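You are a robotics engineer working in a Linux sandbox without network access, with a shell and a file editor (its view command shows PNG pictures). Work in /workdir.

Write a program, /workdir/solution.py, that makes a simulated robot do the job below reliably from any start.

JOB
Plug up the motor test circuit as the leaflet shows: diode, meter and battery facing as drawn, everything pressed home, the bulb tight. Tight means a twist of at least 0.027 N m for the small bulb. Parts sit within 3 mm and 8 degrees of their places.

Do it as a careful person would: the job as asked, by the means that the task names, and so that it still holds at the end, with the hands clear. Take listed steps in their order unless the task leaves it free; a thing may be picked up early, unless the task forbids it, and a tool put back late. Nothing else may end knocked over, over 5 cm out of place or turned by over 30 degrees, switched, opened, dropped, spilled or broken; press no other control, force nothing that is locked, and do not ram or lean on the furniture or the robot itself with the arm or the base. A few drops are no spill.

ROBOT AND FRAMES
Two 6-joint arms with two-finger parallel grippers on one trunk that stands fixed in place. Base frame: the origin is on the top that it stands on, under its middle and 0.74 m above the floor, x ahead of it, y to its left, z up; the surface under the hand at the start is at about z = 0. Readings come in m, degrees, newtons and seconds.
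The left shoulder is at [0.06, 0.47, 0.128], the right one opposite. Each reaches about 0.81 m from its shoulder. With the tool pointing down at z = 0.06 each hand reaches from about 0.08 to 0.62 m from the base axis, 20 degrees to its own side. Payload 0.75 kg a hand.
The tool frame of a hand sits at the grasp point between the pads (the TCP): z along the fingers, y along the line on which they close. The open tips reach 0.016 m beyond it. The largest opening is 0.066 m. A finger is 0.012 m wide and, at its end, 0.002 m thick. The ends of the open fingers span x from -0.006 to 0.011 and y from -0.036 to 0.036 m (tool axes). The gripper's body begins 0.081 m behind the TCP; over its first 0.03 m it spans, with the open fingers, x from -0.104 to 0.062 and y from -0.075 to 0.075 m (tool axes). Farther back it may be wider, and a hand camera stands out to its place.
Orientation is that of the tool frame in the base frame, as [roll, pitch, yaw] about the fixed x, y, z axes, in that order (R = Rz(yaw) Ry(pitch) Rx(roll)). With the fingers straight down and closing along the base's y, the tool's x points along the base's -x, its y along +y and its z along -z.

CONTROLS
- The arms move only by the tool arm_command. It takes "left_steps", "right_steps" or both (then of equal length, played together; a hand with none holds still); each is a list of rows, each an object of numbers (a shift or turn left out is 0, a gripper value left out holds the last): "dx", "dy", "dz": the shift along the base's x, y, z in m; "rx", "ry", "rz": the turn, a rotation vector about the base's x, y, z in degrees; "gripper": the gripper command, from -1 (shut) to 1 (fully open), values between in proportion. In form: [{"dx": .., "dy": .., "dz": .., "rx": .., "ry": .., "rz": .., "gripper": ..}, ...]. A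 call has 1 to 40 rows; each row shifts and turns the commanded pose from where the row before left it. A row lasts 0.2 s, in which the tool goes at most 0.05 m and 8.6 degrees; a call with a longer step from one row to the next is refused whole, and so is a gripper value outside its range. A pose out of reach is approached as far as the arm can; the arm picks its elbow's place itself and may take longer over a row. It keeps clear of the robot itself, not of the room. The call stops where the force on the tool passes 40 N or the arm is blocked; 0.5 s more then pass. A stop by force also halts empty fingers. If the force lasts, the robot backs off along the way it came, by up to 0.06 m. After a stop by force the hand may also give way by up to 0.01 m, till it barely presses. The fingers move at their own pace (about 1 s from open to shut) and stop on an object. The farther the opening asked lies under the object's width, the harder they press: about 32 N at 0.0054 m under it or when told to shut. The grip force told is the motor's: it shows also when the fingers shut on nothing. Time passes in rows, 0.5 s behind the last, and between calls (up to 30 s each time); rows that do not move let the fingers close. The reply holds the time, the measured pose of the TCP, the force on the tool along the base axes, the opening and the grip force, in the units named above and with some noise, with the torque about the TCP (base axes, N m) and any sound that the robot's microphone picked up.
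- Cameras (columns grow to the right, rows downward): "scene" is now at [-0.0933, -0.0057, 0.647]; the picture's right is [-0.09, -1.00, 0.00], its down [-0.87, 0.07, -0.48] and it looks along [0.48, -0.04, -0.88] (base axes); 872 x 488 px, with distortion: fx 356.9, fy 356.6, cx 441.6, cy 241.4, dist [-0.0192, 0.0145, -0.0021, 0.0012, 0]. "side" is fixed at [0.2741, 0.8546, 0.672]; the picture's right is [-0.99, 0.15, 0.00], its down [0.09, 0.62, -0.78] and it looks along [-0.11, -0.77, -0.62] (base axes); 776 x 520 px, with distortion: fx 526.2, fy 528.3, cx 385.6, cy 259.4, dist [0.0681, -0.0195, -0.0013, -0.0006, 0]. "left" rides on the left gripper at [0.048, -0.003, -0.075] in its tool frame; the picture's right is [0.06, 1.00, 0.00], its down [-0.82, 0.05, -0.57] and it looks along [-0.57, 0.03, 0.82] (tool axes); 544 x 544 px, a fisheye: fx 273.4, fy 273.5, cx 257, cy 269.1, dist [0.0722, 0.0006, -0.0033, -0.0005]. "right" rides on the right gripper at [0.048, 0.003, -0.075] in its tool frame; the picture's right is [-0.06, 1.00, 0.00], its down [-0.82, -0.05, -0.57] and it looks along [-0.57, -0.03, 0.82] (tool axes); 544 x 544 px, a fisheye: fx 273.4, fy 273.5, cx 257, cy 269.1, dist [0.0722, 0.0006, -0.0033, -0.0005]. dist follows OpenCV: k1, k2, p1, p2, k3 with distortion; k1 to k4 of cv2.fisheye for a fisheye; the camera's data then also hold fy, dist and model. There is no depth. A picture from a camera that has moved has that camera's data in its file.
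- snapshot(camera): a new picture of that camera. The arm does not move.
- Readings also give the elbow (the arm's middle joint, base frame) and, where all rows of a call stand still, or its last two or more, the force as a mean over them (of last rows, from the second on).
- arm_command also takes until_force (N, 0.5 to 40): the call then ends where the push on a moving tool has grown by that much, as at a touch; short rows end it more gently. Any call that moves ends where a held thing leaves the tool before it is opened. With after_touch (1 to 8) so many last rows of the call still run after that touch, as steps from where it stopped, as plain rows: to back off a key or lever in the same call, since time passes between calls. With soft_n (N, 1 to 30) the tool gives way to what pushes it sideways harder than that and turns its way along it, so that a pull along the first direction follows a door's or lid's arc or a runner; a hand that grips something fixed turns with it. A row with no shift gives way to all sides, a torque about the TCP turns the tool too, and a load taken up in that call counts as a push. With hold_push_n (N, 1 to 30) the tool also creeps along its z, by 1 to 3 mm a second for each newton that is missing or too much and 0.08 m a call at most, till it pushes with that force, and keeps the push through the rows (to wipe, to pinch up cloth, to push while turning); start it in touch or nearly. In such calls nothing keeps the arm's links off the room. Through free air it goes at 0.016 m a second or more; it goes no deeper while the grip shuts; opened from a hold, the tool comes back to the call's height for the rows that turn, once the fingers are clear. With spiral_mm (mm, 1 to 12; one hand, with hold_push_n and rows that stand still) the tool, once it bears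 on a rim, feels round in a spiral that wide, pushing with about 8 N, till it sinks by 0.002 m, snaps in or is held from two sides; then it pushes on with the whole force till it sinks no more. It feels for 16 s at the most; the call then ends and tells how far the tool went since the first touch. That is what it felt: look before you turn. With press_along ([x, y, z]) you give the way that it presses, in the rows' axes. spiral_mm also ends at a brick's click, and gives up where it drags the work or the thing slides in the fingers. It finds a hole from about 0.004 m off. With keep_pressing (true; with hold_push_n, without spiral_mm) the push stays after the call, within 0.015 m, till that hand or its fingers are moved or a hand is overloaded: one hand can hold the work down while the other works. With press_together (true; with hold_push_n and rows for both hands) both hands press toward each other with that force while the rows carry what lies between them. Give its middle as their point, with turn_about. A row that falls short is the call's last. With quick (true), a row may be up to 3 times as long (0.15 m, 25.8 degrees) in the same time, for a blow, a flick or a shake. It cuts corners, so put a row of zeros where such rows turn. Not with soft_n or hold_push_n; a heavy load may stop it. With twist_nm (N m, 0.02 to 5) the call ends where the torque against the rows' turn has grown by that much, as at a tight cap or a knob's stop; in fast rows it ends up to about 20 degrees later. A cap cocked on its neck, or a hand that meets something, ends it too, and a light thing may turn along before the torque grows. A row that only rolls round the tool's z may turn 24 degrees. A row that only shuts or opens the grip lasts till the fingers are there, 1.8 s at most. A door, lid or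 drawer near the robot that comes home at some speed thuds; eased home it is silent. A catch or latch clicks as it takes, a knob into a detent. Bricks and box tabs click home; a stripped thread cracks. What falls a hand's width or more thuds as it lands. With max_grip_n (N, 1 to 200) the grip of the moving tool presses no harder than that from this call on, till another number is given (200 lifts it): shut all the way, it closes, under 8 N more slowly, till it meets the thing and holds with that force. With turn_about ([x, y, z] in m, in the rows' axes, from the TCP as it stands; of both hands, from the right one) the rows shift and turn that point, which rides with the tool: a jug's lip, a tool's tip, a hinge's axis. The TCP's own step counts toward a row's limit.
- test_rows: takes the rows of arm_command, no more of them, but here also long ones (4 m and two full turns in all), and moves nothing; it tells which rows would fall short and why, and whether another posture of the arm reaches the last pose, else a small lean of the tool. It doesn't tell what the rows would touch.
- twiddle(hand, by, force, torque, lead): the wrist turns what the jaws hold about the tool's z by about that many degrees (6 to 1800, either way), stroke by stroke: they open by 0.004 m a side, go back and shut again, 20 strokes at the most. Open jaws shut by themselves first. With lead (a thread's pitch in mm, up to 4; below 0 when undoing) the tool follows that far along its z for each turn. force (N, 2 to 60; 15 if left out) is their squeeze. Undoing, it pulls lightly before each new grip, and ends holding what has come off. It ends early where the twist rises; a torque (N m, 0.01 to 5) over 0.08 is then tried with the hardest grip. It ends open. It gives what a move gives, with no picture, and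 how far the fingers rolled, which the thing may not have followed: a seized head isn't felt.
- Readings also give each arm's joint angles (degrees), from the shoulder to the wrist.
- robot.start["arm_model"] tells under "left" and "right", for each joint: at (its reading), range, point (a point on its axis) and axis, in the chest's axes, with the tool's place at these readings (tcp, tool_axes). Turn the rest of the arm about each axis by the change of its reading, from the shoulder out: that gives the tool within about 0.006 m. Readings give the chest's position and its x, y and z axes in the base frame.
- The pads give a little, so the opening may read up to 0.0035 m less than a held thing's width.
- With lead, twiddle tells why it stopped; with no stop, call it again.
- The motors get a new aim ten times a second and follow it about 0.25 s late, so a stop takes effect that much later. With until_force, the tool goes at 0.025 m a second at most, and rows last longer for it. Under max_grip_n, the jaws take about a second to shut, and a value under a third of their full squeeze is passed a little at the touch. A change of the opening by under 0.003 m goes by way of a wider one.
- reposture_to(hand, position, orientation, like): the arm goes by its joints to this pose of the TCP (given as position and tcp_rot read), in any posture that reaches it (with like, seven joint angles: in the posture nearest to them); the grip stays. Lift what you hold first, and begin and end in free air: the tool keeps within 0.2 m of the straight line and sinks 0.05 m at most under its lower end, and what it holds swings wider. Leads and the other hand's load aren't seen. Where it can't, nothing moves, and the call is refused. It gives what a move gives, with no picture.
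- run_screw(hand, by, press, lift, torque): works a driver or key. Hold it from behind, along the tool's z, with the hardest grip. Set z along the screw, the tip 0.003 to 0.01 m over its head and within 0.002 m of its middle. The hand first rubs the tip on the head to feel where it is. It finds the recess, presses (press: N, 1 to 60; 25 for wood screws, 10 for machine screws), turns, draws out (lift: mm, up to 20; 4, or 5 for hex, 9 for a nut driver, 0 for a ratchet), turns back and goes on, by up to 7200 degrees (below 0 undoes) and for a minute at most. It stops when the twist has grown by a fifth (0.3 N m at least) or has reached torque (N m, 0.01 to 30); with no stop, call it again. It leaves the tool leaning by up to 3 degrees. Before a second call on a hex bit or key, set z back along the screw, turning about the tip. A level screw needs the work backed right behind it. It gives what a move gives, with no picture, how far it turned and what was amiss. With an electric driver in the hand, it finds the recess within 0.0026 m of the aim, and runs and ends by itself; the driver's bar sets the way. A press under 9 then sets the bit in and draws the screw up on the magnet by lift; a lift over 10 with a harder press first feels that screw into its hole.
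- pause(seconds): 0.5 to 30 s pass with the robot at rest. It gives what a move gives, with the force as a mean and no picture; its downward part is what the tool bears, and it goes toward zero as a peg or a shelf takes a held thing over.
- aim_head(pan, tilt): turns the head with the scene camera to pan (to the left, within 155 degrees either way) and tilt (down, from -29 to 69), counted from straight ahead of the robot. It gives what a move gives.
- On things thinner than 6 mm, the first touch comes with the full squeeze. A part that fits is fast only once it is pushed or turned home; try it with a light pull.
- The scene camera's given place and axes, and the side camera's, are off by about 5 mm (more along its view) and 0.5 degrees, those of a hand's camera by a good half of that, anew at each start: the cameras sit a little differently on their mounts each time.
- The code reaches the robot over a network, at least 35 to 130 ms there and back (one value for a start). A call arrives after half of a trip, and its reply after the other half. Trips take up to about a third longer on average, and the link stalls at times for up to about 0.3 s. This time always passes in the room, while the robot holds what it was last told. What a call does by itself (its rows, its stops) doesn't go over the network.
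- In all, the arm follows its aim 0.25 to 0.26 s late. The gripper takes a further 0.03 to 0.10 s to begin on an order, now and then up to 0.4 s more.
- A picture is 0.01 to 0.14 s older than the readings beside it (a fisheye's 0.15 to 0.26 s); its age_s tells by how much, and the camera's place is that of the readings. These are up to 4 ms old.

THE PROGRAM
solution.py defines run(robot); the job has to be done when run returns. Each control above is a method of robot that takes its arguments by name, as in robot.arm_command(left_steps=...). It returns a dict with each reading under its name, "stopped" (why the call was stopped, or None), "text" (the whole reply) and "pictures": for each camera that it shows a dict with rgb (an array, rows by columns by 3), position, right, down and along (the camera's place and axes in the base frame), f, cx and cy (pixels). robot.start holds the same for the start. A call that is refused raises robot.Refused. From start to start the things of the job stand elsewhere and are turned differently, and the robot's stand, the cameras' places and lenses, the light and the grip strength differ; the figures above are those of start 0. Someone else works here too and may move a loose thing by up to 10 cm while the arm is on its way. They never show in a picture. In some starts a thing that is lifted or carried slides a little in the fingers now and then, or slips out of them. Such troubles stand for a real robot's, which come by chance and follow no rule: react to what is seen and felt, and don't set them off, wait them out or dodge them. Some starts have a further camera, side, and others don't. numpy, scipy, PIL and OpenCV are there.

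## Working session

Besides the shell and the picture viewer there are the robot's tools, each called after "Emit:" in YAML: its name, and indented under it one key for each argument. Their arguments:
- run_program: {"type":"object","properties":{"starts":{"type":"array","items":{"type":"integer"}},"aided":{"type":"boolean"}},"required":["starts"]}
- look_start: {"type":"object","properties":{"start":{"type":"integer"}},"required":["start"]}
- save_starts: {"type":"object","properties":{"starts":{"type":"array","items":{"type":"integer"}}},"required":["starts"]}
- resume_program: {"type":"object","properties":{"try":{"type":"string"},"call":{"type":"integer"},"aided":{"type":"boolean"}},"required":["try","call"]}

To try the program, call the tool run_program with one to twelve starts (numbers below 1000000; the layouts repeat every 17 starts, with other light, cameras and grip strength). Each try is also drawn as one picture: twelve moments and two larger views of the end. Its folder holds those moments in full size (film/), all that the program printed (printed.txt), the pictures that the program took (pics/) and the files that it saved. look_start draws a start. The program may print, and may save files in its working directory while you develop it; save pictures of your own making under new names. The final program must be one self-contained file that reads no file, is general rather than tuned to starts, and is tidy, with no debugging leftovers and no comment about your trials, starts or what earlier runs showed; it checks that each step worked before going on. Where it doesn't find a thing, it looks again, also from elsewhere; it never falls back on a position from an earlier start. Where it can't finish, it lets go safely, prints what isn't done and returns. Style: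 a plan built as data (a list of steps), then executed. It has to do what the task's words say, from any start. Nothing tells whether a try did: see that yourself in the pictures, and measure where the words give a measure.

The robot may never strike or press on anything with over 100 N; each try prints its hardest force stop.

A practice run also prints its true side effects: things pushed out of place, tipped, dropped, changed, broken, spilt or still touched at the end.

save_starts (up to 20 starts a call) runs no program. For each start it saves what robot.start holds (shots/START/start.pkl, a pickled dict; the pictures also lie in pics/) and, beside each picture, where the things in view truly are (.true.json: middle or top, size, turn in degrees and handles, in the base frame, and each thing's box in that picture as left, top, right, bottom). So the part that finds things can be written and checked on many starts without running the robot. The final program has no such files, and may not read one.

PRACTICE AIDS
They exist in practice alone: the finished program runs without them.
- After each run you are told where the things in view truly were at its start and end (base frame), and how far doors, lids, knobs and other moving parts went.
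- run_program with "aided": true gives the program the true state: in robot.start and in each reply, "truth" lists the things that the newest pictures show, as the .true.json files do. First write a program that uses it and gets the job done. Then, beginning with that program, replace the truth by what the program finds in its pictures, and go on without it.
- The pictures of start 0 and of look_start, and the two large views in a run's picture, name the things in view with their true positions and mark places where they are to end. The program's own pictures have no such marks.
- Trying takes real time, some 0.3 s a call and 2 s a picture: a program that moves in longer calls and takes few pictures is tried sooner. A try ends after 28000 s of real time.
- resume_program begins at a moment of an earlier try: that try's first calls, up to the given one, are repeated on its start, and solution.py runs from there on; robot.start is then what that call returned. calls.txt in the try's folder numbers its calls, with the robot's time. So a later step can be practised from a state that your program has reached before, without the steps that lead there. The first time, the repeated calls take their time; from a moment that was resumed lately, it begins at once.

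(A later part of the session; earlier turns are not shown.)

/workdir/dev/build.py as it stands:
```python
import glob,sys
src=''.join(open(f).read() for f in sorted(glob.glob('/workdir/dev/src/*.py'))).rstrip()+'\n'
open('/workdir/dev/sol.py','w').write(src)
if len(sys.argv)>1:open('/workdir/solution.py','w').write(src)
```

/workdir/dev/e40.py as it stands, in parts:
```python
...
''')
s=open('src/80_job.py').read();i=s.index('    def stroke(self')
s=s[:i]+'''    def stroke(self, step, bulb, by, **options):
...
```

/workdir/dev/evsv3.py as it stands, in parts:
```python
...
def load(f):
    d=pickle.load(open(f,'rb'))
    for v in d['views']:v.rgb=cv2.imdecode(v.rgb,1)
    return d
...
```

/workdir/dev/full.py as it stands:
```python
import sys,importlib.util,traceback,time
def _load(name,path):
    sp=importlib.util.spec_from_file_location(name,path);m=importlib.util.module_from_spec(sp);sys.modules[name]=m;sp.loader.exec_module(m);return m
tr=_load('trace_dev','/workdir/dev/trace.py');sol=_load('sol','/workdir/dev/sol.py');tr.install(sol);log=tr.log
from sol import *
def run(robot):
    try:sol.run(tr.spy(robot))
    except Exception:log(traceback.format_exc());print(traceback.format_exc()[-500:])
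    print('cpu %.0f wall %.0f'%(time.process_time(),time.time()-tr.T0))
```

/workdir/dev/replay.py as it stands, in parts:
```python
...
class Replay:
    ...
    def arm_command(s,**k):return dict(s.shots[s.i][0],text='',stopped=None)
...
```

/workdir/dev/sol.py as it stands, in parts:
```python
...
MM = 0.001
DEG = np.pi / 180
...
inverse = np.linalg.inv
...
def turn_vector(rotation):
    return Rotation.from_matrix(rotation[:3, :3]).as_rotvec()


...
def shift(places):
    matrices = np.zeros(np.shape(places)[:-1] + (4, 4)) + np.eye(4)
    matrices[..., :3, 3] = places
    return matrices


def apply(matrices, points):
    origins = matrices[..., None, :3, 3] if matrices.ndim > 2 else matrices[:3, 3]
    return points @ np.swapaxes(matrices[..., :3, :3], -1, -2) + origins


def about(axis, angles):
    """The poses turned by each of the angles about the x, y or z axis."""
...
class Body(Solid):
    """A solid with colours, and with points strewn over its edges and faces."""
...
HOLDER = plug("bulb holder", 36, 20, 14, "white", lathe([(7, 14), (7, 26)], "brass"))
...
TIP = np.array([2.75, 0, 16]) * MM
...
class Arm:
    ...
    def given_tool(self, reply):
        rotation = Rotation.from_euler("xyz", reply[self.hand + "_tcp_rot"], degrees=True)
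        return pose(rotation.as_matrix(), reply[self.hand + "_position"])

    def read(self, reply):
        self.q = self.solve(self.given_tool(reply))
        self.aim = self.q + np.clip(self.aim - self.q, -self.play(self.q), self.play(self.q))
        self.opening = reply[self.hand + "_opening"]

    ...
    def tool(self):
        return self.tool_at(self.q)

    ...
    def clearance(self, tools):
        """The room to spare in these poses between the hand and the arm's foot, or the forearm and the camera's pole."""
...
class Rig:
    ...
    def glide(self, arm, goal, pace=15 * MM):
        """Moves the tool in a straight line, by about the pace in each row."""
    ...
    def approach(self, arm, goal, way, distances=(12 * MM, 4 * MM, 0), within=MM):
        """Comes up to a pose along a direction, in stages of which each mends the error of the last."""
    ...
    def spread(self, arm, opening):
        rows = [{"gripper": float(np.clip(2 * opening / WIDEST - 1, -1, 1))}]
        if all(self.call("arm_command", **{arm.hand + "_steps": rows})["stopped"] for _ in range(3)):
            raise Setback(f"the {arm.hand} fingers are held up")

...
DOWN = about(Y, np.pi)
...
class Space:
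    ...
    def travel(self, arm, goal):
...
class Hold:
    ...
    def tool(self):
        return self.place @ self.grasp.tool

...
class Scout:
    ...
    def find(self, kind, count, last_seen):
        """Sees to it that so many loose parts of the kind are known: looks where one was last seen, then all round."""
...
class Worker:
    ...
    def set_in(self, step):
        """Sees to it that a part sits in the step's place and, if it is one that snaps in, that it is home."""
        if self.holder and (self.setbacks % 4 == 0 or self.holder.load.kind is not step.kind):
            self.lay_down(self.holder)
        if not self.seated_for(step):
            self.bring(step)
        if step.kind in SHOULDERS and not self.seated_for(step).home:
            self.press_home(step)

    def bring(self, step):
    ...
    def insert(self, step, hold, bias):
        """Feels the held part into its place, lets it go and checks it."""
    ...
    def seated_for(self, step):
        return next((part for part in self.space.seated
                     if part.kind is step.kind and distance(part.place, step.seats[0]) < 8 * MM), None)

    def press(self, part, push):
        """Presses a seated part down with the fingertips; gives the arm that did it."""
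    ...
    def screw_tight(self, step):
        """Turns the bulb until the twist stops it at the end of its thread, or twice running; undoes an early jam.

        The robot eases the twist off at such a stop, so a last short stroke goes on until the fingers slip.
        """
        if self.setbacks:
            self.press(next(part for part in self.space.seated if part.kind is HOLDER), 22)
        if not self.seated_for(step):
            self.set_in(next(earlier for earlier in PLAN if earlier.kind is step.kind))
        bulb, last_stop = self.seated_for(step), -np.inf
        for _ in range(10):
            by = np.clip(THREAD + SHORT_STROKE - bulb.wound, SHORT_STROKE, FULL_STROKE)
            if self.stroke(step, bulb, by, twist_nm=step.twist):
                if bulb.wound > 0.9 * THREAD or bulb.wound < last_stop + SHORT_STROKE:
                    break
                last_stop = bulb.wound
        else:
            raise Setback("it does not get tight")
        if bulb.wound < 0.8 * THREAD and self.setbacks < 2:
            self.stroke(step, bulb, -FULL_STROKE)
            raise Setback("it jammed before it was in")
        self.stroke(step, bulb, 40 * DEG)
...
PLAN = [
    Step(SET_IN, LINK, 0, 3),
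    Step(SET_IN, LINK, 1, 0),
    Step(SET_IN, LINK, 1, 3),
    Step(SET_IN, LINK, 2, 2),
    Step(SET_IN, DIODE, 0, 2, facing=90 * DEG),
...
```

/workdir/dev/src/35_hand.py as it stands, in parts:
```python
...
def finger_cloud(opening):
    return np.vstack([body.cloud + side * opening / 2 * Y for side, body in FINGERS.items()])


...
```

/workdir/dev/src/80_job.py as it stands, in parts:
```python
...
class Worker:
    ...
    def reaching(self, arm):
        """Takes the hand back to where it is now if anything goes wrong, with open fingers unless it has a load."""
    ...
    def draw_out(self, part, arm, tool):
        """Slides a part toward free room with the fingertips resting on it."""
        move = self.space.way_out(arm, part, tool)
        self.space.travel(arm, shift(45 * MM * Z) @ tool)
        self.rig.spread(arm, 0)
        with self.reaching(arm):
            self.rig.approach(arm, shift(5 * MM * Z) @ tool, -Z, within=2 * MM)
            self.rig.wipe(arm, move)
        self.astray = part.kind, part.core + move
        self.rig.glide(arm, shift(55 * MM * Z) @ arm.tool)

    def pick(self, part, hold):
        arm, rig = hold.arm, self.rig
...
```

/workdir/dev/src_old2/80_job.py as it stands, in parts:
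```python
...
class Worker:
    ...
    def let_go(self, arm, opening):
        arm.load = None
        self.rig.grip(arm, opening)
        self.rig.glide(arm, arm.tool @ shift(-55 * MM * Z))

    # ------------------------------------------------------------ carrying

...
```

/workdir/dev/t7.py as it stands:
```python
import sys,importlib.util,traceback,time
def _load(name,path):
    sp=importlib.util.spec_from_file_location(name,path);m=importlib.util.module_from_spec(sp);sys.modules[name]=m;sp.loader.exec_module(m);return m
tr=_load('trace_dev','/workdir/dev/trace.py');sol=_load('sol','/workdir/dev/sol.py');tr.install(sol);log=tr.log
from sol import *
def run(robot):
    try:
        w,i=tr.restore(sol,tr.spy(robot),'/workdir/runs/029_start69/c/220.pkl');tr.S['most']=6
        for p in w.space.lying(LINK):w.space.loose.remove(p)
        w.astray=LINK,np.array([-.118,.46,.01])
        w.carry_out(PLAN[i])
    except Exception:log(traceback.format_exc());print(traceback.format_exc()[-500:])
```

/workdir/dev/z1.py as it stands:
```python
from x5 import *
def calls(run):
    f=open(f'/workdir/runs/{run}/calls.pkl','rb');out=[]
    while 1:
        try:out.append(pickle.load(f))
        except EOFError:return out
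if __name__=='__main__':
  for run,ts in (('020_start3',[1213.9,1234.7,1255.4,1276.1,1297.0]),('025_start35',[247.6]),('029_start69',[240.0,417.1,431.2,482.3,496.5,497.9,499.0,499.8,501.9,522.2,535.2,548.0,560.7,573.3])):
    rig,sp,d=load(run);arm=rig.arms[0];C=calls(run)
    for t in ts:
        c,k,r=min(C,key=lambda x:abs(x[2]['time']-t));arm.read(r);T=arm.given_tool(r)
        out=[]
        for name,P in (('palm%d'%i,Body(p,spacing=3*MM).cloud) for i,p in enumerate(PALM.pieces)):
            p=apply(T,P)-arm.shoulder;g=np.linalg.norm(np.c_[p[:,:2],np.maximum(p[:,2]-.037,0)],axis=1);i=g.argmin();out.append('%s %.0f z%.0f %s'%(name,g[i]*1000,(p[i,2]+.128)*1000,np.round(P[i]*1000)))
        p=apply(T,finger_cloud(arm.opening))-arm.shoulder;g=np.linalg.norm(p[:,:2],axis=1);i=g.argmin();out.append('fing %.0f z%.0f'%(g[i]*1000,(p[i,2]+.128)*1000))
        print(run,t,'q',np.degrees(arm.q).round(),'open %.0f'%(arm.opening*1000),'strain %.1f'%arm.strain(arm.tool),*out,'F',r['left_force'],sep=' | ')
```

```bash
cd /workdir/dev; cut -c1-220 ../runs/032_start69/trace.txt | grep -v "search\|leads" | head -70; cat > z10.py <<'E'
from z1 import *
rig,sp,d=load('029_start69');arm=rig.arms[0]
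for c,k,r in calls('032_start69'):
    if any('reach' in a for a in r):
        arm.read(r);T=arm.given_tool(r);out=[]
        for name,P in (('palm%d'%i,Body(p,spacing=3*MM).cloud) for i,p in enumerate(PALM.pieces)):
            p=apply(T,P)-arm.shoulder;g=np.linalg.norm(np.c_[p[:,:2],np.maximum(p[:,2]-.037,0)],axis=1);i=g.argmin();out.append('%s %.0f r%.0f z%.0f %s'%(name,g[i]*1000,np.hypot(*p[i,:2])*1000,(p[i,2]+.128)*1000,np.round(P[i]*1000)))
        p=apply(T,finger_cloud(arm.opening))-arm.shoulder;g=np.linalg.norm(p[:,:2],axis=1);i=g.argmin();out.append('fing %.0f z%.0f'%(g[i]*1000,(p[i,2]+.128)*1000))
        print(r['time'],'q',np.degrees(arm.q).round(),'open %.0f'%(arm.opening*1000),'clear %.0f'%(1000*arm.clearance(arm.tool)),*out,sep=' | ')
E
python3 z10.py
```

```text
220   0.0 ===== set_in link 2 2 cpu 1 wall 340
221 412.0   spread left 66.0 -> 65.9 moved [-0.2  0.2 -0.3] [ 0.1 -0.   0.2]
222 413.2   follow left 1 q [ 44. -13. 136.  -7.  84. -13.] err [-2.8  3.6 -7.2] [ 1.7  1.1 -0.3]
224 416.0   follow left 2 q [ 14. -14. 135.   6.  84.  12.] err [ 0.9  0.4 -0. ] [-0.  -0.5 -0.1]
225 416.0  route link 0 886 cost inf 
226 419.0    ! arm_command ["left hand out of reach, approached as far as the arm can: row 4 (row 4: the arm would meet the robot's body; short by 0.017 m and 0.0 degrees)"]
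226 419.0 SETBACK the left arm was stopped: out of reach
227 420.0   spread left 66.0 -> 65.9 moved [-0.3  0.  -0.2] [0. 0. 0.]
228 421.6   follow left 2 q [ 15. -14. 135.   6.  84.  13.] err [-2.5 -0.8 -1.2] [0.2 0.5 0.2]
230 424.4   follow left 2 q [ 44. -14. 135.  -7.  84. -14.] err [-0.2  0.7  0. ] [-0.2  0.2 -0.2]
231 424.4  route link 0 886 cost inf 
232 428.4    ! arm_command ["left hand out of reach, approached as far as the arm can: row 10 (row 10: the arm would meet the robot's body; short by 0.009 m and 1.0 degrees)"]
232 428.4 SETBACK the left arm was stopped: out of reach
233 429.5   spread left 66.0 -> 65.9 moved [-0.4 -0.1 -0.4] [0. 0. 0.]
234 431.1   follow left 2 q [ 14. -14. 135.   6.  84.  13.] err [-1.4  0.2 -1.8] [-0.   0.4  0.5]
236 433.9   follow left 2 q [ 44. -14. 135.  -7.  84. -14.] err [ 0.1 -0.5  0.3] [-0.2  0.4 -0.1]
237 433.9  route link 0 886 cost inf 
238 437.9    ! arm_command ["left hand out of reach, approached as far as the arm can: row 10 (row 10: the arm would meet the robot's body; short by 0.013 m and 1.0 degrees)"]
238 437.9 SETBACK the left arm was stopped: out of reach
239 439.0   spread left 66.0 -> 65.9 moved [-0.3  0.1 -0.4] [ 0.  -0.   0.1]
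240 440.6   follow left 2 q [ 14. -13. 135.   6.  84.  13.] err [ 0.9  1.1 -1. ] [0.1 0.4 0.6]
242 443.4   follow left 1 q [ 44. -15. 135.  -7.  84. -13.] err [-1.2 -0.7  0.7] [-0.2 -0.3  0.2]
243 443.4  route link 0 886 cost inf 
244 446.4   spread left 49.0 -> 48.8 moved [-0.2  0.2 -0.1] [ 0.  -0.   0.1]
245 448.3   follow left 2 q [ 35.  -7. 133.  -1.  69.  -5.] err [1.9 0.6 0.4] [ 0.1  0.3 -0.3]
246 448.3  refit #9 bulb holder moved [ 0.4 -0.9 -0.7] [-0.8 -2.  -0.2] score 313 share 0.94
246 448.3  refit #10 bulb holder moved [ 0.3 -0.8 -0.6] [-0.6 -0.8 -0. ] score 295 share 0.87
247 450.4   glide left 34 err [-0.4 -0.2  0.1] [ 0.1 -0.2 -0.1] dq [0.24, -0.1, 0.08, -0.13, -0.05, 0.27]
248 451.5   glide left 8 err [-0.8  0.  -0.2] [0.1 0.2 0.4] dq [0.03, 0.1, 0.0, 0.12, 0.15, 0.33]
249 452.3   glide left 4 err [ 0.5 -0.3 -0.7] [-0.3  0.  -0.2] dq [-0.16, 0.11, 0.02, 0.17, -0.27, -0.46]
250 453.6   shut left 200.0 -> 34.7 moved [-0.3  0.6 -0.6] [0. 0. 0.]
251 455.6   glide left 45 err [-1.1  0.2 -0.2] [0.2 0.1 0.2] dq [0.16, -0.03, 0.11, -0.03, 0.12, 0.35]
252 455.6  inhand #11 bulb holder True  moved(tool) [-0.1  0.1 -0.7] [0.2 0.1 0.2] score 291 share 0.92 alt [-0.   0.1 -0.8] [0.2 0.1 0.2] +8 sure 0
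253 460.0   follow right 1 q [-10. -26. 105.   4.  97. -10.] err [ 0.5 -0.9  1. ] [ 0.1  0.3 -0.1]
254 463.2   follow left 2 q [74. 33. 65.  7. 93. 34.] err [ 0.3 -1.3  1. ] [-0.3 -0.4 -0.2]
255 465.1   glide left 68 err [-0.5  0.8  0.3] [-0.1 -0.2  0.1] dq [0.06, -0.34, 0.52, -0.07, -0.37, 0.16]
256 468.1   bear left 2 {} - went [  0.1   0.6 -10.4] [0.1 0.1 0. ] open 34.7 part z 25.5
257 469.4   spread left 46.7 -> 46.8 moved [ 0.2 -0.  -0.3] [-0.1  0.   0.3]
258 471.2   glide left 55 err [-0.9 -0.8 -2. ] [-0.2  0.3 -0.3] dq [0.03, 0.18, 0.09, 0.24, -0.3, -0.41]
258 471.2 SETBACK there was no good way to its place from where it lay
259 472.5   spread left 66.0 -> 65.9 moved [0.7 0.5 1. ] [-0.  -0.1  0.2]
260 474.9   follow left 2 q [63. 35. 66. 23. 91. 62.] err [ 0.2 -0.5  2.7] [0.  0.1 0. ]
262 478.5   follow left 3 q [ 80.  12. 100.  -8.  51.  24.] err [ 1.7  0.4 -1.1] [-0.  -0.2 -0.1]
263 478.5  route link 0 886 cost inf 
264 483.5    ! arm_command ["left hand out of reach, approached as far as the arm can: row 16 (row 16: the arm would meet the robot's body; short by 0.008 m and 0.0 degrees)"]
264 483.5 SETBACK the left arm was stopped: out of reach
265 484.6   spread left 66.0 -> 65.9 moved [-0.2  0.1 -0.3] [0. 0. 0.]
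266 486.1   follow left 2 q [ 14. -13. 135.   6.  84.  12.] err [-0.8 -0.6 -2.4] [-0.1  0.4 -0. ]
268 488.9   follow left 2 q [ 44. -15. 136.  -7.  84. -14.] err [-1.4  1.8 -0.2] [-0.   0.   0.2]
269 488.9  route link 0 886 cost inf 
270 492.9    ! arm_command ["left hand out of reach, approached as far as the arm can: row 10 (row 10: the arm would meet the robot's body; short by 0.011 m and 1.0 degrees)"]
270 492.9 SETBACK the left arm was stopped: out of reach
271 494.0   spread left 66.0 -> 65.9 moved [-0.3  0.2 -0.3] [-0.1 -0.  -0. ]
272 495.6   follow left 2 q [ 14. -13. 135.   6.  84.  12.] err [-0.7  0.4 -2.3] [-0.1  0.7  0.4]
274 498.4   follow left 2 q [ 44. -14. 135.  -7.  84. -14.] err [ 0.2 -0.4  0.6] [-0.2 -0.2 -0. ]
275 498.4  route link 0 886 cost inf 
276 502.4    ! arm_command ["left hand out of reach, approached as far as the arm can: row 10 (row 10: the arm would meet the robot's body; short by 0.013 m and 1.0 degrees)"]
276 502.4 SETBACK the left arm was stopped: out of reach
276 502.4 Traceback (most recent call last):
  File "solution.py", line 11, in run
    w.carry_out(PLAN[i])
    ~~~~~~~~~~~^^^^^^^^^
  File "/workdir/dev/trace.py", line 54, in <lambda>
    f=getattr(owner,name);setattr(owner,name,functools.wraps(f)(lambda *a,**k:g(f,*a,**k)))
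                                                                              ~^^^^^^^^^^
  File "/workdir/dev/trace.py", line 120, in _
    log('=====',step.action.__name__,step.kind.name,step.row,step.column,'cpu %.0f wall %.0f'%(time.process_time(),time.time()-T0));checkpoint(m,self,step);f(self,step);board()
                                                                                                                                                            ~^^^^^^^^^^^
  File "/workdir/dev/sol.py", line 1968, in carry_out
    step.action(self, step)
419.0 | q | [ 14. -10. 136.   8.  90.  12.] | open 66 | clear 5 | palm0 138 r137 z183 [ 40.  62. -78.] | palm1 172 r172 z159 [  0.  28. -78.] | palm2 120 r118 z187 [ 64.  18. -65.] | palm3 173 r162 z224 [  45.   45. -125.] | fing 109 z89
428.4 | q | [ 15. -10. 136.   8.  89.  11.] | open 66 | clear 5 | palm0 138 r137 z183 [ 40.  58. -78.] | palm1 172 r172 z159 [  0.  28. -78.] | palm2 119 r117 z186 [ 64.  18. -65.] | palm3 171 r161 z223 [  45.   45. -125.] | fing 110 z88
437.9 | q | [ 15. -10. 136.   8.  89.  11.] | open 66 | clear 5 | palm0 138 r137 z183 [ 40.  58. -78.] | palm1 172 r172 z159 [  0.  28. -78.] | palm2 119 r117 z186 [ 64.  18. -65.] | palm3 171 r161 z224 [  45.   45. -125.] | fing 110 z88
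483.5 | q | [ 14. -10. 136.   8.  89.  12.] | open 66 | clear 4 | palm0 137 r136 z183 [ 40.  62. -78.] | palm1 171 r171 z159 [  0.  28. -78.] | palm2 119 r117 z187 [ 64.  18. -65.] | palm3 171 r160 z224 [  45.   45. -125.] | fing 109 z88
492.9 | q | [ 15. -10. 136.   8.  89.  11.] | open 66 | clear 6 | palm0 139 r138 z182 [ 40.  58. -78.] | palm1 173 r173 z158 [  0.  28. -78.] | palm2 120 r118 z186 [ 64.  18. -65.] | palm3 172 r162 z223 [  45.   45. -125.] | fing 111 z87
502.4 | q | [ 15. -10. 136.   8.  89.  11.] | open 66 | clear 5 | palm0 138 r137 z183 [ 40.  58. -78.] | palm1 172 r172 z159 [  0.  28. -78.] | palm2 119 r117 z186 [ 64.  18. -65.] | palm3 171 r161 z224 [  45.   45. -125.] | fing 110 z88
```

```bash
cd /workdir; cat > solution.py <<'E'
import sys;sys.path.insert(0,'/workdir/dev')
from sol import *
def run(robot):
    arm=object.__new__(Arm);arm.hand='left';arm.side=-1;arm.shoulder=np.array([.06,.47,.128])
    r=robot.arm_command(left_steps=[{'dz':.03},{'dz':.03},{'dx':.04},{'dx':0}]);A=arm.given_tool(r)
    first=[1]
    def row(a,b):return dict(zip(('dx','dy','dz','rx','ry','rz'),np.r_[b[:3,3]-a[:3,3],turn_vector(b@inverse(a))/DEG].tolist()))
    def ok(head,rad,z,lean,spin):
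        T=shift([.06,.47,0])@about(Z,head*DEG)@shift([rad*MM,0,z*MM])@about(Y,lean*DEG)@about(Z,spin*DEG)@DOWN@shift(-TIP)
        H=about(Z,0)@shift(about(Z,head*DEG)[:3,0]*.1+.06*Z)@T
        t=robot.test_rows(left_steps=[row(A,H),row(H,T)])['text']
        if first[0]:print(t[:600]);first[0]=0
        return 'short' not in t,t
    r=robot.pause(seconds=.5)
    for lean,spin,z,heads in ((45,0,14,(-90,-60,-45,-25,0,25)),(45,0,60,(-45,-25,0)),(30,0,14,(-25,)),(45,0,95,(-25,)),(20,0,14,(-25,)),(45,90,14,(-25,)),(0,90,14,(-25,))):
        for head in heads:
            lo,hi=80,208
            while hi-lo>2:
                mid=(lo+hi)//2;g,t=ok(head,mid,z,lean,spin)
                if g:hi=mid
                else:lo=mid;why=t
            i=why.find('row');print('lean',lean,'spin',spin,'z',z,'head',head,'least r',hi,why[i:i+130].replace('\n',' '))
E
```

```text
(no output)
```

Emit:
resume_program:
  try: "029_start69"
  call: 232
  aided: true

```text
start 69: the program ran to its end; ended at 416 s after 86 calls; force stops 0; side effects: none; picture: runs/033_start69/film.png
truly, at the start (base frame, m): link plug middle [0.14, 0.347, 0.007], turned 3.0 degrees; current meter middle [0.332, 0.339, 0.019], turned 132.0 degrees; bulb holder middle [0.224, 0.361, 0.01], turned 49.0 degrees; link plug middle [0.234, 0.144, 0.019], turned 59.0 degrees; fuse plug middle [0.208, 0.195, 0.022], turned -72.0 degrees; battery plug middle [0.407, 0.341, 0.022], turned -96.0 degrees; diode plug middle [0.39, -0.468, 0.018], turned 17.0 degrees; link plug middle [0.23, -0.448, 0.018], turned -14.0 degrees; resistor plug middle [0.213, -0.223, 0.022], turned -177.0 degrees; motor plug middle [0.275, -0.345, 0.028], turned -18.0 degrees; link plug middle [0.128,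 -0.183, 0.019], turned 51.0 degrees; speed control middle [0.458, -0.418, 0.02], turned -106.0 degrees; small bulb middle [0.401, 0.237, 0.026], turned 48.0 degrees; control knob middle [0.148, 0.163, 0.02], turned 120.0 degrees; test propeller middle [0.174, -0.32, 0.027], turned -90.0 degrees; motor test board middle [0.29, -0.05, 0.024], turned -90.0 degrees
truly, at the end (base frame, m): link plug middle [0.171, 0.416, 0.007], turned 5.0 degrees; current meter middle [0.332, 0.339, 0.019], turned 132.0 degrees; bulb holder middle [0.224, 0.361, 0.01], turned 49.0 degrees; link plug middle [0.291, 0.058, 0.04], turned -90.0 degrees; fuse plug middle [0.208, 0.195, 0.022], turned -72.0 degrees; battery plug middle [0.406, 0.341, 0.021], turned -96.0 degrees; diode plug middle [0.39, -0.468, 0.018], turned 17.0 degrees; link plug middle [0.291, -0.158, 0.04], turned -90.0 degrees; resistor plug middle [0.213, -0.223, 0.022], turned -177.0 degrees; motor plug middle [0.275, -0.345, 0.028], turned -18.0 degrees; link plug middle [0.347, -0.159, 0.04], turned 90.0 degrees; small bulb middle [0.401, 0.237, 0.026], turned 48.0 degrees; control knob middle [0.148, 0.163, 0.02], turned 120.0 degrees; test propeller middle [0.174, -0.32, 0.027], turned -90.0 degrees; motor test board middle [0.291, -0.05, 0.024], turned -90.0 degrees; grey project board middle [0.28, -0.05, 0.014], turned -90.0 degrees
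every row is in reach
lean 45 spin 0 z 14 head -90 least r 104 row 2 (row 2: the arm would meet the robot's body; short by 0.005 m and 0.0 degrees; no clear posture reaches the last pose from h
lean 45 spin 0 z 14 head -60 least r 98 row 2 (row 2: the arm would meet the robot's body; short by 0.006 m and 0.0 degrees; no clear posture reaches the last pose from h
lean 45 spin 0 z 14 head -45 least r 98 row 2 (row 2: the arm would meet the robot's body; short by 0.006 m and 0.0 degrees; no clear posture reaches the last pose from h
lean 45 spin 0 z 14 head -25 least r 102 row 2 (row 2: the arm would meet the robot's body; short by 0.006 m and 0.0 degrees; no clear posture reaches the last pose from h
lean 45 spin 0 z 14 head 0 least r 100 row 2 (row 2: the arm would meet the robot's body; short by 0.006 m and 0.0 degrees; no clear posture reaches the last pose from h
lean 45 spin 0 z 14 head 25 least r 106 row 2 (row 2: the arm would meet the robot's body; short by 0.003 m and 0.0 degrees; no clear posture reaches the last pose from h
lean 45 spin 0 z 60 head -45 least r 108 row 2 (row 2: the arm would meet the robot's body; short by 0.005 m and 0.0 degrees; no clear posture reaches the last pose from h
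lean 45 spin 0 z 60 head -25 least r 112 row 2 (row 2: the arm would meet the robot's body; short by 0.004 m and 0.0 degrees; no clear posture reaches the last pose from h
lean 45 spin 0 z 60 head 0 least r 110 row 2 (row 2: the arm would meet the robot's body; short by 0.004 m and 0.0 degrees; no clear posture reaches the last pose from h
lean 30 spin 0 z 14 head -25 least r 106 row 2 (row 2: the arm would meet the robot's body; short by 0.006 m and 0.0 degrees; no clear posture reaches the last pose from h
lean 45 spin 0 z 95 head -25 least r 82 row 2 (row 2: the arm would meet the robot's body; short by 0.006 m and 0.0 degrees; no clear posture reaches the last pose from h
lean 20 spin 0 z 14 head -25 least r 110 row 2 (row 2: the arm would meet the robot's body; short by 0.004 m and 0.0 degrees; no clear posture reaches the last pose from h
lean 45 spin 90 z 14 head -25 least r 138 row 2 (row 2: the arm would meet the robot's body; short by 0.004 m and 0.0 degrees; no clear posture reaches the last pose from h
lean 0 spin 90 z 14 head -25 least r 170 row 2 (row 2: the arm would meet the robot's body; short by 0.005 m and 0.0 degrees; no clear posture reaches the last pose from h
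```

```bash
cd /workdir/dev; python3 - <<'E'
def sub(f,a,b):
    p='src/'+f;s=open(p).read();assert s.count(a)==1,(f,a[:60],s.count(a));open(p,'w').write(s.replace(a,b))
sub('80_job.py','''        self.space.travel(arm, shift(45 * MM * Z) @ tool)
        rig.spread(arm, 0)''' if 0 else '''        self.space.travel(arm, shift(45 * MM * Z) @ tool)
        self.rig.spread(arm, 0)
        with self.reaching(arm):
            self.rig.approach(arm, shift(5 * MM * Z) @ tool, -Z, within=2 * MM)
''','''        self.space.travel(arm, tool @ shift(-55 * MM * Z))
        self.rig.spread(arm, 0)
        with self.reaching(arm):
            self.rig.approach(arm, shift(4 * MM * Z) @ tool, tool[:3, 2], within=2 * MM)
''')
sub('80_job.py','''        self.rig.glide(arm, shift(55 * MM * Z) @ arm.tool)

    def pick''','''        self.rig.glide(arm, arm.tool @ shift(-55 * MM * Z))

    def pick''')
E
python3 build.py; cp t7.py ../solution.py
```

```text
(no output)
```

Emit:
resume_program:
  try: "029_start69"
  call: 232
  aided: true

```text
start 69: the program ran to its end; ended at 504 s after 53 calls; force stops 0; side effects: none; picture: runs/034_start69/film.png
truly, at the start (base frame, m): link plug middle [0.14, 0.347, 0.007], turned 3.0 degrees; current meter middle [0.332, 0.339, 0.019], turned 132.0 degrees; bulb holder middle [0.224, 0.361, 0.01], turned 49.0 degrees; link plug middle [0.234, 0.144, 0.019], turned 59.0 degrees; fuse plug middle [0.208, 0.195, 0.022], turned -72.0 degrees; battery plug middle [0.407, 0.341, 0.022], turned -96.0 degrees; diode plug middle [0.39, -0.468, 0.018], turned 17.0 degrees; link plug middle [0.23, -0.448, 0.018], turned -14.0 degrees; resistor plug middle [0.213, -0.223, 0.022], turned -177.0 degrees; motor plug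 middle [0.275, -0.345, 0.028], turned -18.0 degrees; link plug middle [0.128, -0.183, 0.019], turned 51.0 degrees; speed control middle [0.458, -0.418, 0.02], turned -106.0 degrees; small bulb middle [0.401, 0.237, 0.026], turned 48.0 degrees; control knob middle [0.148, 0.163, 0.02], turned 120.0 degrees; test propeller middle [0.174, -0.32, 0.027], turned -90.0 degrees; motor test board middle [0.29, -0.05, 0.024], turned -90.0 degrees
truly, at the end (base frame, m): link plug middle [0.235, -0.086, 0.04], turned -90.0 degrees; current meter middle [0.332, 0.339, 0.019], turned 132.0 degrees; bulb holder middle [0.224, 0.361, 0.01], turned 49.0 degrees; link plug middle [0.291, 0.058, 0.04], turned -90.0 degrees; fuse plug middle [0.208, 0.195, 0.022], turned -72.0 degrees; battery plug middle [0.406, 0.341, 0.021], turned -96.0 degrees; diode plug middle [0.39, -0.468, 0.018], turned 17.0 degrees; link plug middle [0.291, -0.158, 0.04], turned -90.0 degrees; resistor plug middle [0.213, -0.223, 0.022], turned -177.0 degrees; motor plug middle [0.275, -0.345, 0.028], turned -18.0 degrees; link plug middle [0.347, -0.159, 0.04], turned 90.0 degrees; speed control middle [0.458, -0.418, 0.02], turned -106.0 degrees; small bulb middle [0.401, 0.237, 0.026], turned 48.0 degrees; control knob middle [0.148, 0.163, 0.02], turned 120.0 degrees; test propeller middle [0.174, -0.32, 0.027], turned -90.0 degrees; motor test board middle [0.291, -0.05, 0.024], turned -90.0 degrees
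link: there was no good way to its place from where it lay
```

```bash
cd /workdir/dev; cut -c1-200 ../runs/034_start69/trace.txt | grep -v "leads" | head -90
```

```text
220   0.0 ===== set_in link 2 2 cpu 1 wall 3
221 412.3   spread left 66.0 -> 65.9 moved [-0.3  0.2 -0.4] [ 0.1 -0.   0.2]
222 413.5   follow left 1 q [ 44. -13. 136.  -7.  84. -13.] err [-2.6  3.7 -6.5] [ 1.6  1.  -0.4]
224 416.3   follow left 2 q [ 14. -14. 135.   6.  84.  12.] err [-0.  -0.2 -0.7] [-0.1 -0.2 -0.2]
225 416.3  search #1 link at [-117.7  459.9    4.9] tilt 84 score 148 share 0.77 cpu 1.3
225 416.3  search #2 knob at [-109.1  460.6   11.1] tilt 90 score 40 share 0.70 cpu 0.6
225 416.3  route link 0 886 cost inf 
226 420.4   follow left 2 q [ 12.  -1. 133.   8.  84.  10.] err [-1.5 -0.2 -0.2] [-0.   0.2  0.4]
227 422.0   spread left 0.0 -> 0.0 moved [-0.7  0.4 -1.1] [0.  0.  0.1]
228 423.7   glide left 37 err [ 1.  -1.   0.1] [0.1 0.1 0. ] dq [0.22, 0.24, -0.31, 0.06, 0.13, 0.28]
229 424.9   glide left 9 err [ 0.4  0.6 -0.3] [ 0.1  0.1 -0.1] dq [-0.05, 0.17, -0.08, -0.16, 0.01, 0.02]
230 425.7   glide left 4 err [2.7 0.5 1.5] [ 0. -0.  0.] dq [-0.23, 0.06, -0.58, -0.2, 0.51, -0.02]
231 430.0   bear left 2 {} - went [23.  11.7  0.2] [-0.2  0.7 -0.1] open 0.0 tool [-80.3 472.1  29. ]
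232 431.8   glide left 55 err [ 5.4  1.  -3.1] [-0.2 -0.3 -0.3] dq [-0.3, 1.02, -0.74, -0.25, -0.55, -0.59]
232 431.8 SETBACK there was no good way to its place from where it lay
233 434.6   spread left 66.0 -> 65.5 moved [ 0.2 -0.   0.2] [ 0.  -0.1  0.2]
234 437.6   follow left 2 q [ 37. -11. 132. -10.  84. -20.] err [-0.2 -0.2  2.4] [-0.  0.  0.]
236 442.0   follow left 3 q [  -4.  -12.  133.   12.   85. -157.] err [ 0.1 -0.8  0.9] [-0.1  0.1  0. ]
237 442.0  search #3 link at [-94.2 471.3   7. ] tilt 90 score 191 share 0.86 cpu 1.1
237 442.0  search #4 knob at [-84.7 472.2  10.9] tilt 90 score 24 share 0.53 cpu 0.5
237 442.0  route link 5 886 cost 7.3 l/w22/l29/c1.6+3.1/g6.5 r/w32/l45/c0.1+0.0/g5.0 r/w32/l0/c0.1+0.0/g6.5
238 445.3   spread left 35.0 -> 34.7 moved [-0.6 -0.2 -0.7] [ 0.  -0.   0.1]
239 451.3   follow left 4 q [  8.  -3. 135.   7.  78.  10.] err [ 0.8  0.7 -1.3] [0.2 0.3 0. ]
240 451.3  refit #5 link moved [ 0.6 -0.5  0.2] [0.4 0.8 0.2] score 141 share 0.91
240 451.3  refit #6 link moved [ 0.5 -0.5  0.1] [-0.  -0.6  0.1] score 154 share 0.87
241 453.4   glide left 32 err [0.  0.4 0.7] [-0.2  0.1 -0. ] dq [-0.22, -0.03, -0.09, 0.04, 0.27, -0.27]
242 454.6   glide left 9 err [-0.9  1.   0.2] [-0.1 -0.3  0.4] dq [-0.41, -0.43, 0.37, 0.08, -0.19, -0.1]
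243 455.3   glide left 4 err [-0.3 -1.3 -0.1] [ 0.2 -0.  -0.1] dq [0.51, 0.02, -0.01, 0.01, -0.05, 0.45]
244 456.1   glide left 1 err [-0.  -0.3 -0.3] [ 0.  -0.  -0.1] dq [0.15, 0.05, 0.02, -0.01, -0.1, 0.05]
245 457.4   shut left 200.0 -> 20.7 moved [-0.2  0.4 -0. ] [0. 0. 0.]
246 459.4   glide left 45 err [-0.9  1.  -1.1] [-0.2  0.1 -0.3] dq [-0.23, 0.05, 0.26, -0.08, -0.18, -0.59]
247 459.4   registered 0 [ 0. -0. -0.]
247 459.4  inhand #7 link True  moved(tool) [ 0.9  0.3 -1.1] [ 0.   0.2 -1. ] score 111 share 0.98 alt [ 1.1  0.2 -1.1] [ 0.   2.9 -0.7] -6 sure 0
248 463.3   follow right 1 q [ -9. -26. 105.   4.  97.  -9.] err [0.9 0.2 0.7] [ 0.1  0.2 -0.1]
249 467.1   follow left 2 q [57. 24. 74. 44. 69.  9.] err [-0.2  1.3  0.6] [0.  0.2 0.2]
250 467.1  inhand #8 link True  moved(tool) [ 1.   0.1 -1.2] [-0.1  0.2 -0.7] score 134 share 0.93 alt [ 1.   0.1 -1. ] [-0.   2.5 -0.5] +1 sure 0
251 468.5   spread right 42.0 -> 41.7 moved [ 0.5 -0.9  0.6] [-0.1 -0.3  0.3]
252 472.2   follow right 1 q [ 79. -16. 116. -26.  39.  11.] err [-0.5 -0.3  0.3] [-0.3 -0.3 -0.1]
253 472.2  offered #9 link moved [ 1.6 -1.8  1.1] [-0.1  0.1 -0.2] score 159 share 0.95
253 472.2  refit #10 link moved [-0. -0.  0.] [-0. -0. -0.] score 181 share 0.97
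254 474.5   glide right 30 err [ 0.5 -0.5 -1. ] [-0.2  0.1  0.2] dq [-0.24, -0.0, 0.1, 0.55, -0.14, -0.77]
255 474.5  offered #11 link moved [ 2.4 -1.9  0.5] [-0.9  0.6 -0.9] score 177 share 0.96
255 474.5  refit #12 link moved [-0.  -0.1 -0. ] [-0.1 -0.  -0.1] score 211 share 0.97
256 476.3   glide right 15 err [-1.5 -0.9 -1. ] [0.2 0.1 0.2] dq [0.11, -0.29, 0.57, -0.12, -0.49, 0.26]
257 477.5   glide right 8 err [0.5 0.9 1.4] [ 0.1 -0.1 -0.4] dq [0.11, 0.15, -0.41, -0.34, 0.41, 0.55]
258 478.2   glide right 4 err [-0.3  0.6  0.2] [0.3 0.1 0. ] dq [-0.01, -0.03, 0.09, -0.0, -0.36, 0.16]
259 479.9   shut right 200.0 -> 31.2 moved [ 0.1 -0.2  0. ] [ 0.9 -0.5 -0.2]
260 481.2   spread left 31.7 -> 31.6 moved [ 1.3  0.9 -0.6] [ 1.2 -0.7 -0.3]
261 483.2   glide left 70 err [-0.  -3.7 -0.1] [0.1 0.4 0.5] dq [0.24, 0.55, -0.74, 0.1, -0.13, 0.9]
262 483.2   registered 9 [-2.  -0.6 -0.5]
262 483.2  inhand #13 link True  moved(tool) [-0.3 -0.1  0.6] [ 1.3  1.4 -1.1] score 266 share 0.98 alt [-0.6 -0.1  1.3] [ 1.2  2.3 -1.1] -1 sure 0
263 487.4   follow left 1 q [ -8. -26. 105.  -0. 101.  -9.] err [2.5 1.  1.4] [ 0.1 -0.1 -0.3]
264 491.1   follow right 2 q [66. 14. 97.  3. 63. 67.] err [-1.1  2.2  0.8] [-0.   0.2  0.4]
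265 491.1   registered 12 [-0.8  0.6  0.6]
265 491.1  inhand #14 link True  moved(tool) [ 0.2 -0.  -0.6] [ 0.6  0.7 -0.9] score 274 share 1.00 alt [-0.3 -0.1  0.5] [ 0.5  1.9 -1. ] -2 sure 0
266 492.9   glide right 11 err [-0.4 -1.2 -0.5] [ 0.1 -0.1  0. ] dq [-0.01, -0.28, 0.52, -0.02, -0.41, 0.01]
267 494.1   glide right 8 err [ 1.  -0.7  1.4] [ 0.2 -0.1  0.2] dq [-0.13, -0.27, 0.11, -0.07, -0.03, -0.26]
268 494.8   glide right 6 err [-0.2 -0.3 -0.6] [-0.1  0.4 -0.1] dq [-0.12, 0.15, -0.1, 0.32, 0.21, -0.14]
269 497.0   bear right 2 {} - went [ 0.2  0.6 -5.2] [ 0.1 -0.1 -0. ] open 30.8 part z 45.4
270 500.8    ! arm_command ['the right went: [0.0001, 0.0002, -0.0063]', 'heard: snap', 'stopped in row 1 (right hand): sank; the commanded pose is now the measured one']
270 500.8   bear right 22 {'spiral_mm': 3.5} snap went [  0.5   0.2 -10.6] [ 0.2 -0.1  0.4] open 30.8 part z 34.7
271 501.7   spread right 45.0 -> 44.9 moved [-0.   0.   0.1] [0.2 0.9 0.1]
272 503.5   glide right 55 err [-0.5 -2.   1.2] [ 0.4 -0.4 -0.1] dq [0.07, -0.77, 0.88, -0.24, -0.65, 0.23]
273 503.5   registered 11 [-0.9  0.3 -0.9]
273 503.5  refit #15 link moved [-0.2  0.4  0.6] [ 0.2  0.  -0. ] score 341 share 0.99
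273 503.5  TRUTH board [0.291, -0.05, 0.024] -90.0 link(-56,-36 z22 t0 y-90) link(0,108 z22 t0 y-90) link(0,-108 z22 t0 y-90) link(56,-109 z22 t1 y90)
```

```bash
cd /workdir/dev; python3 - <<'E'
def sub(f,a,b):
    p='src/'+f;s=open(p).read();assert s.count(a)==1,(f,a[:60],s.count(a));open(p,'w').write(s.replace(a,b))
sub('80_job.py','''        if self.setbacks:
            self.press(next(part for part in self.space.seated if part.kind is HOLDER), 22)
        if not self.seated_for(step):
            self.set_in(next(earlier for earlier in PLAN if earlier.kind is step.kind))
''','''        if not self.seated_for(step):
            self.set_in(next(earlier for earlier in PLAN if earlier.kind is step.kind))
        elif self.setbacks:
            self.press(next(part for part in self.space.seated if part.kind is HOLDER), 22)
''')
E
python3 build.py; cp -r src src_old10; cp full.py ../solution.py; python3 -c "
import sol;print('ok')"
```

```text
ok
```

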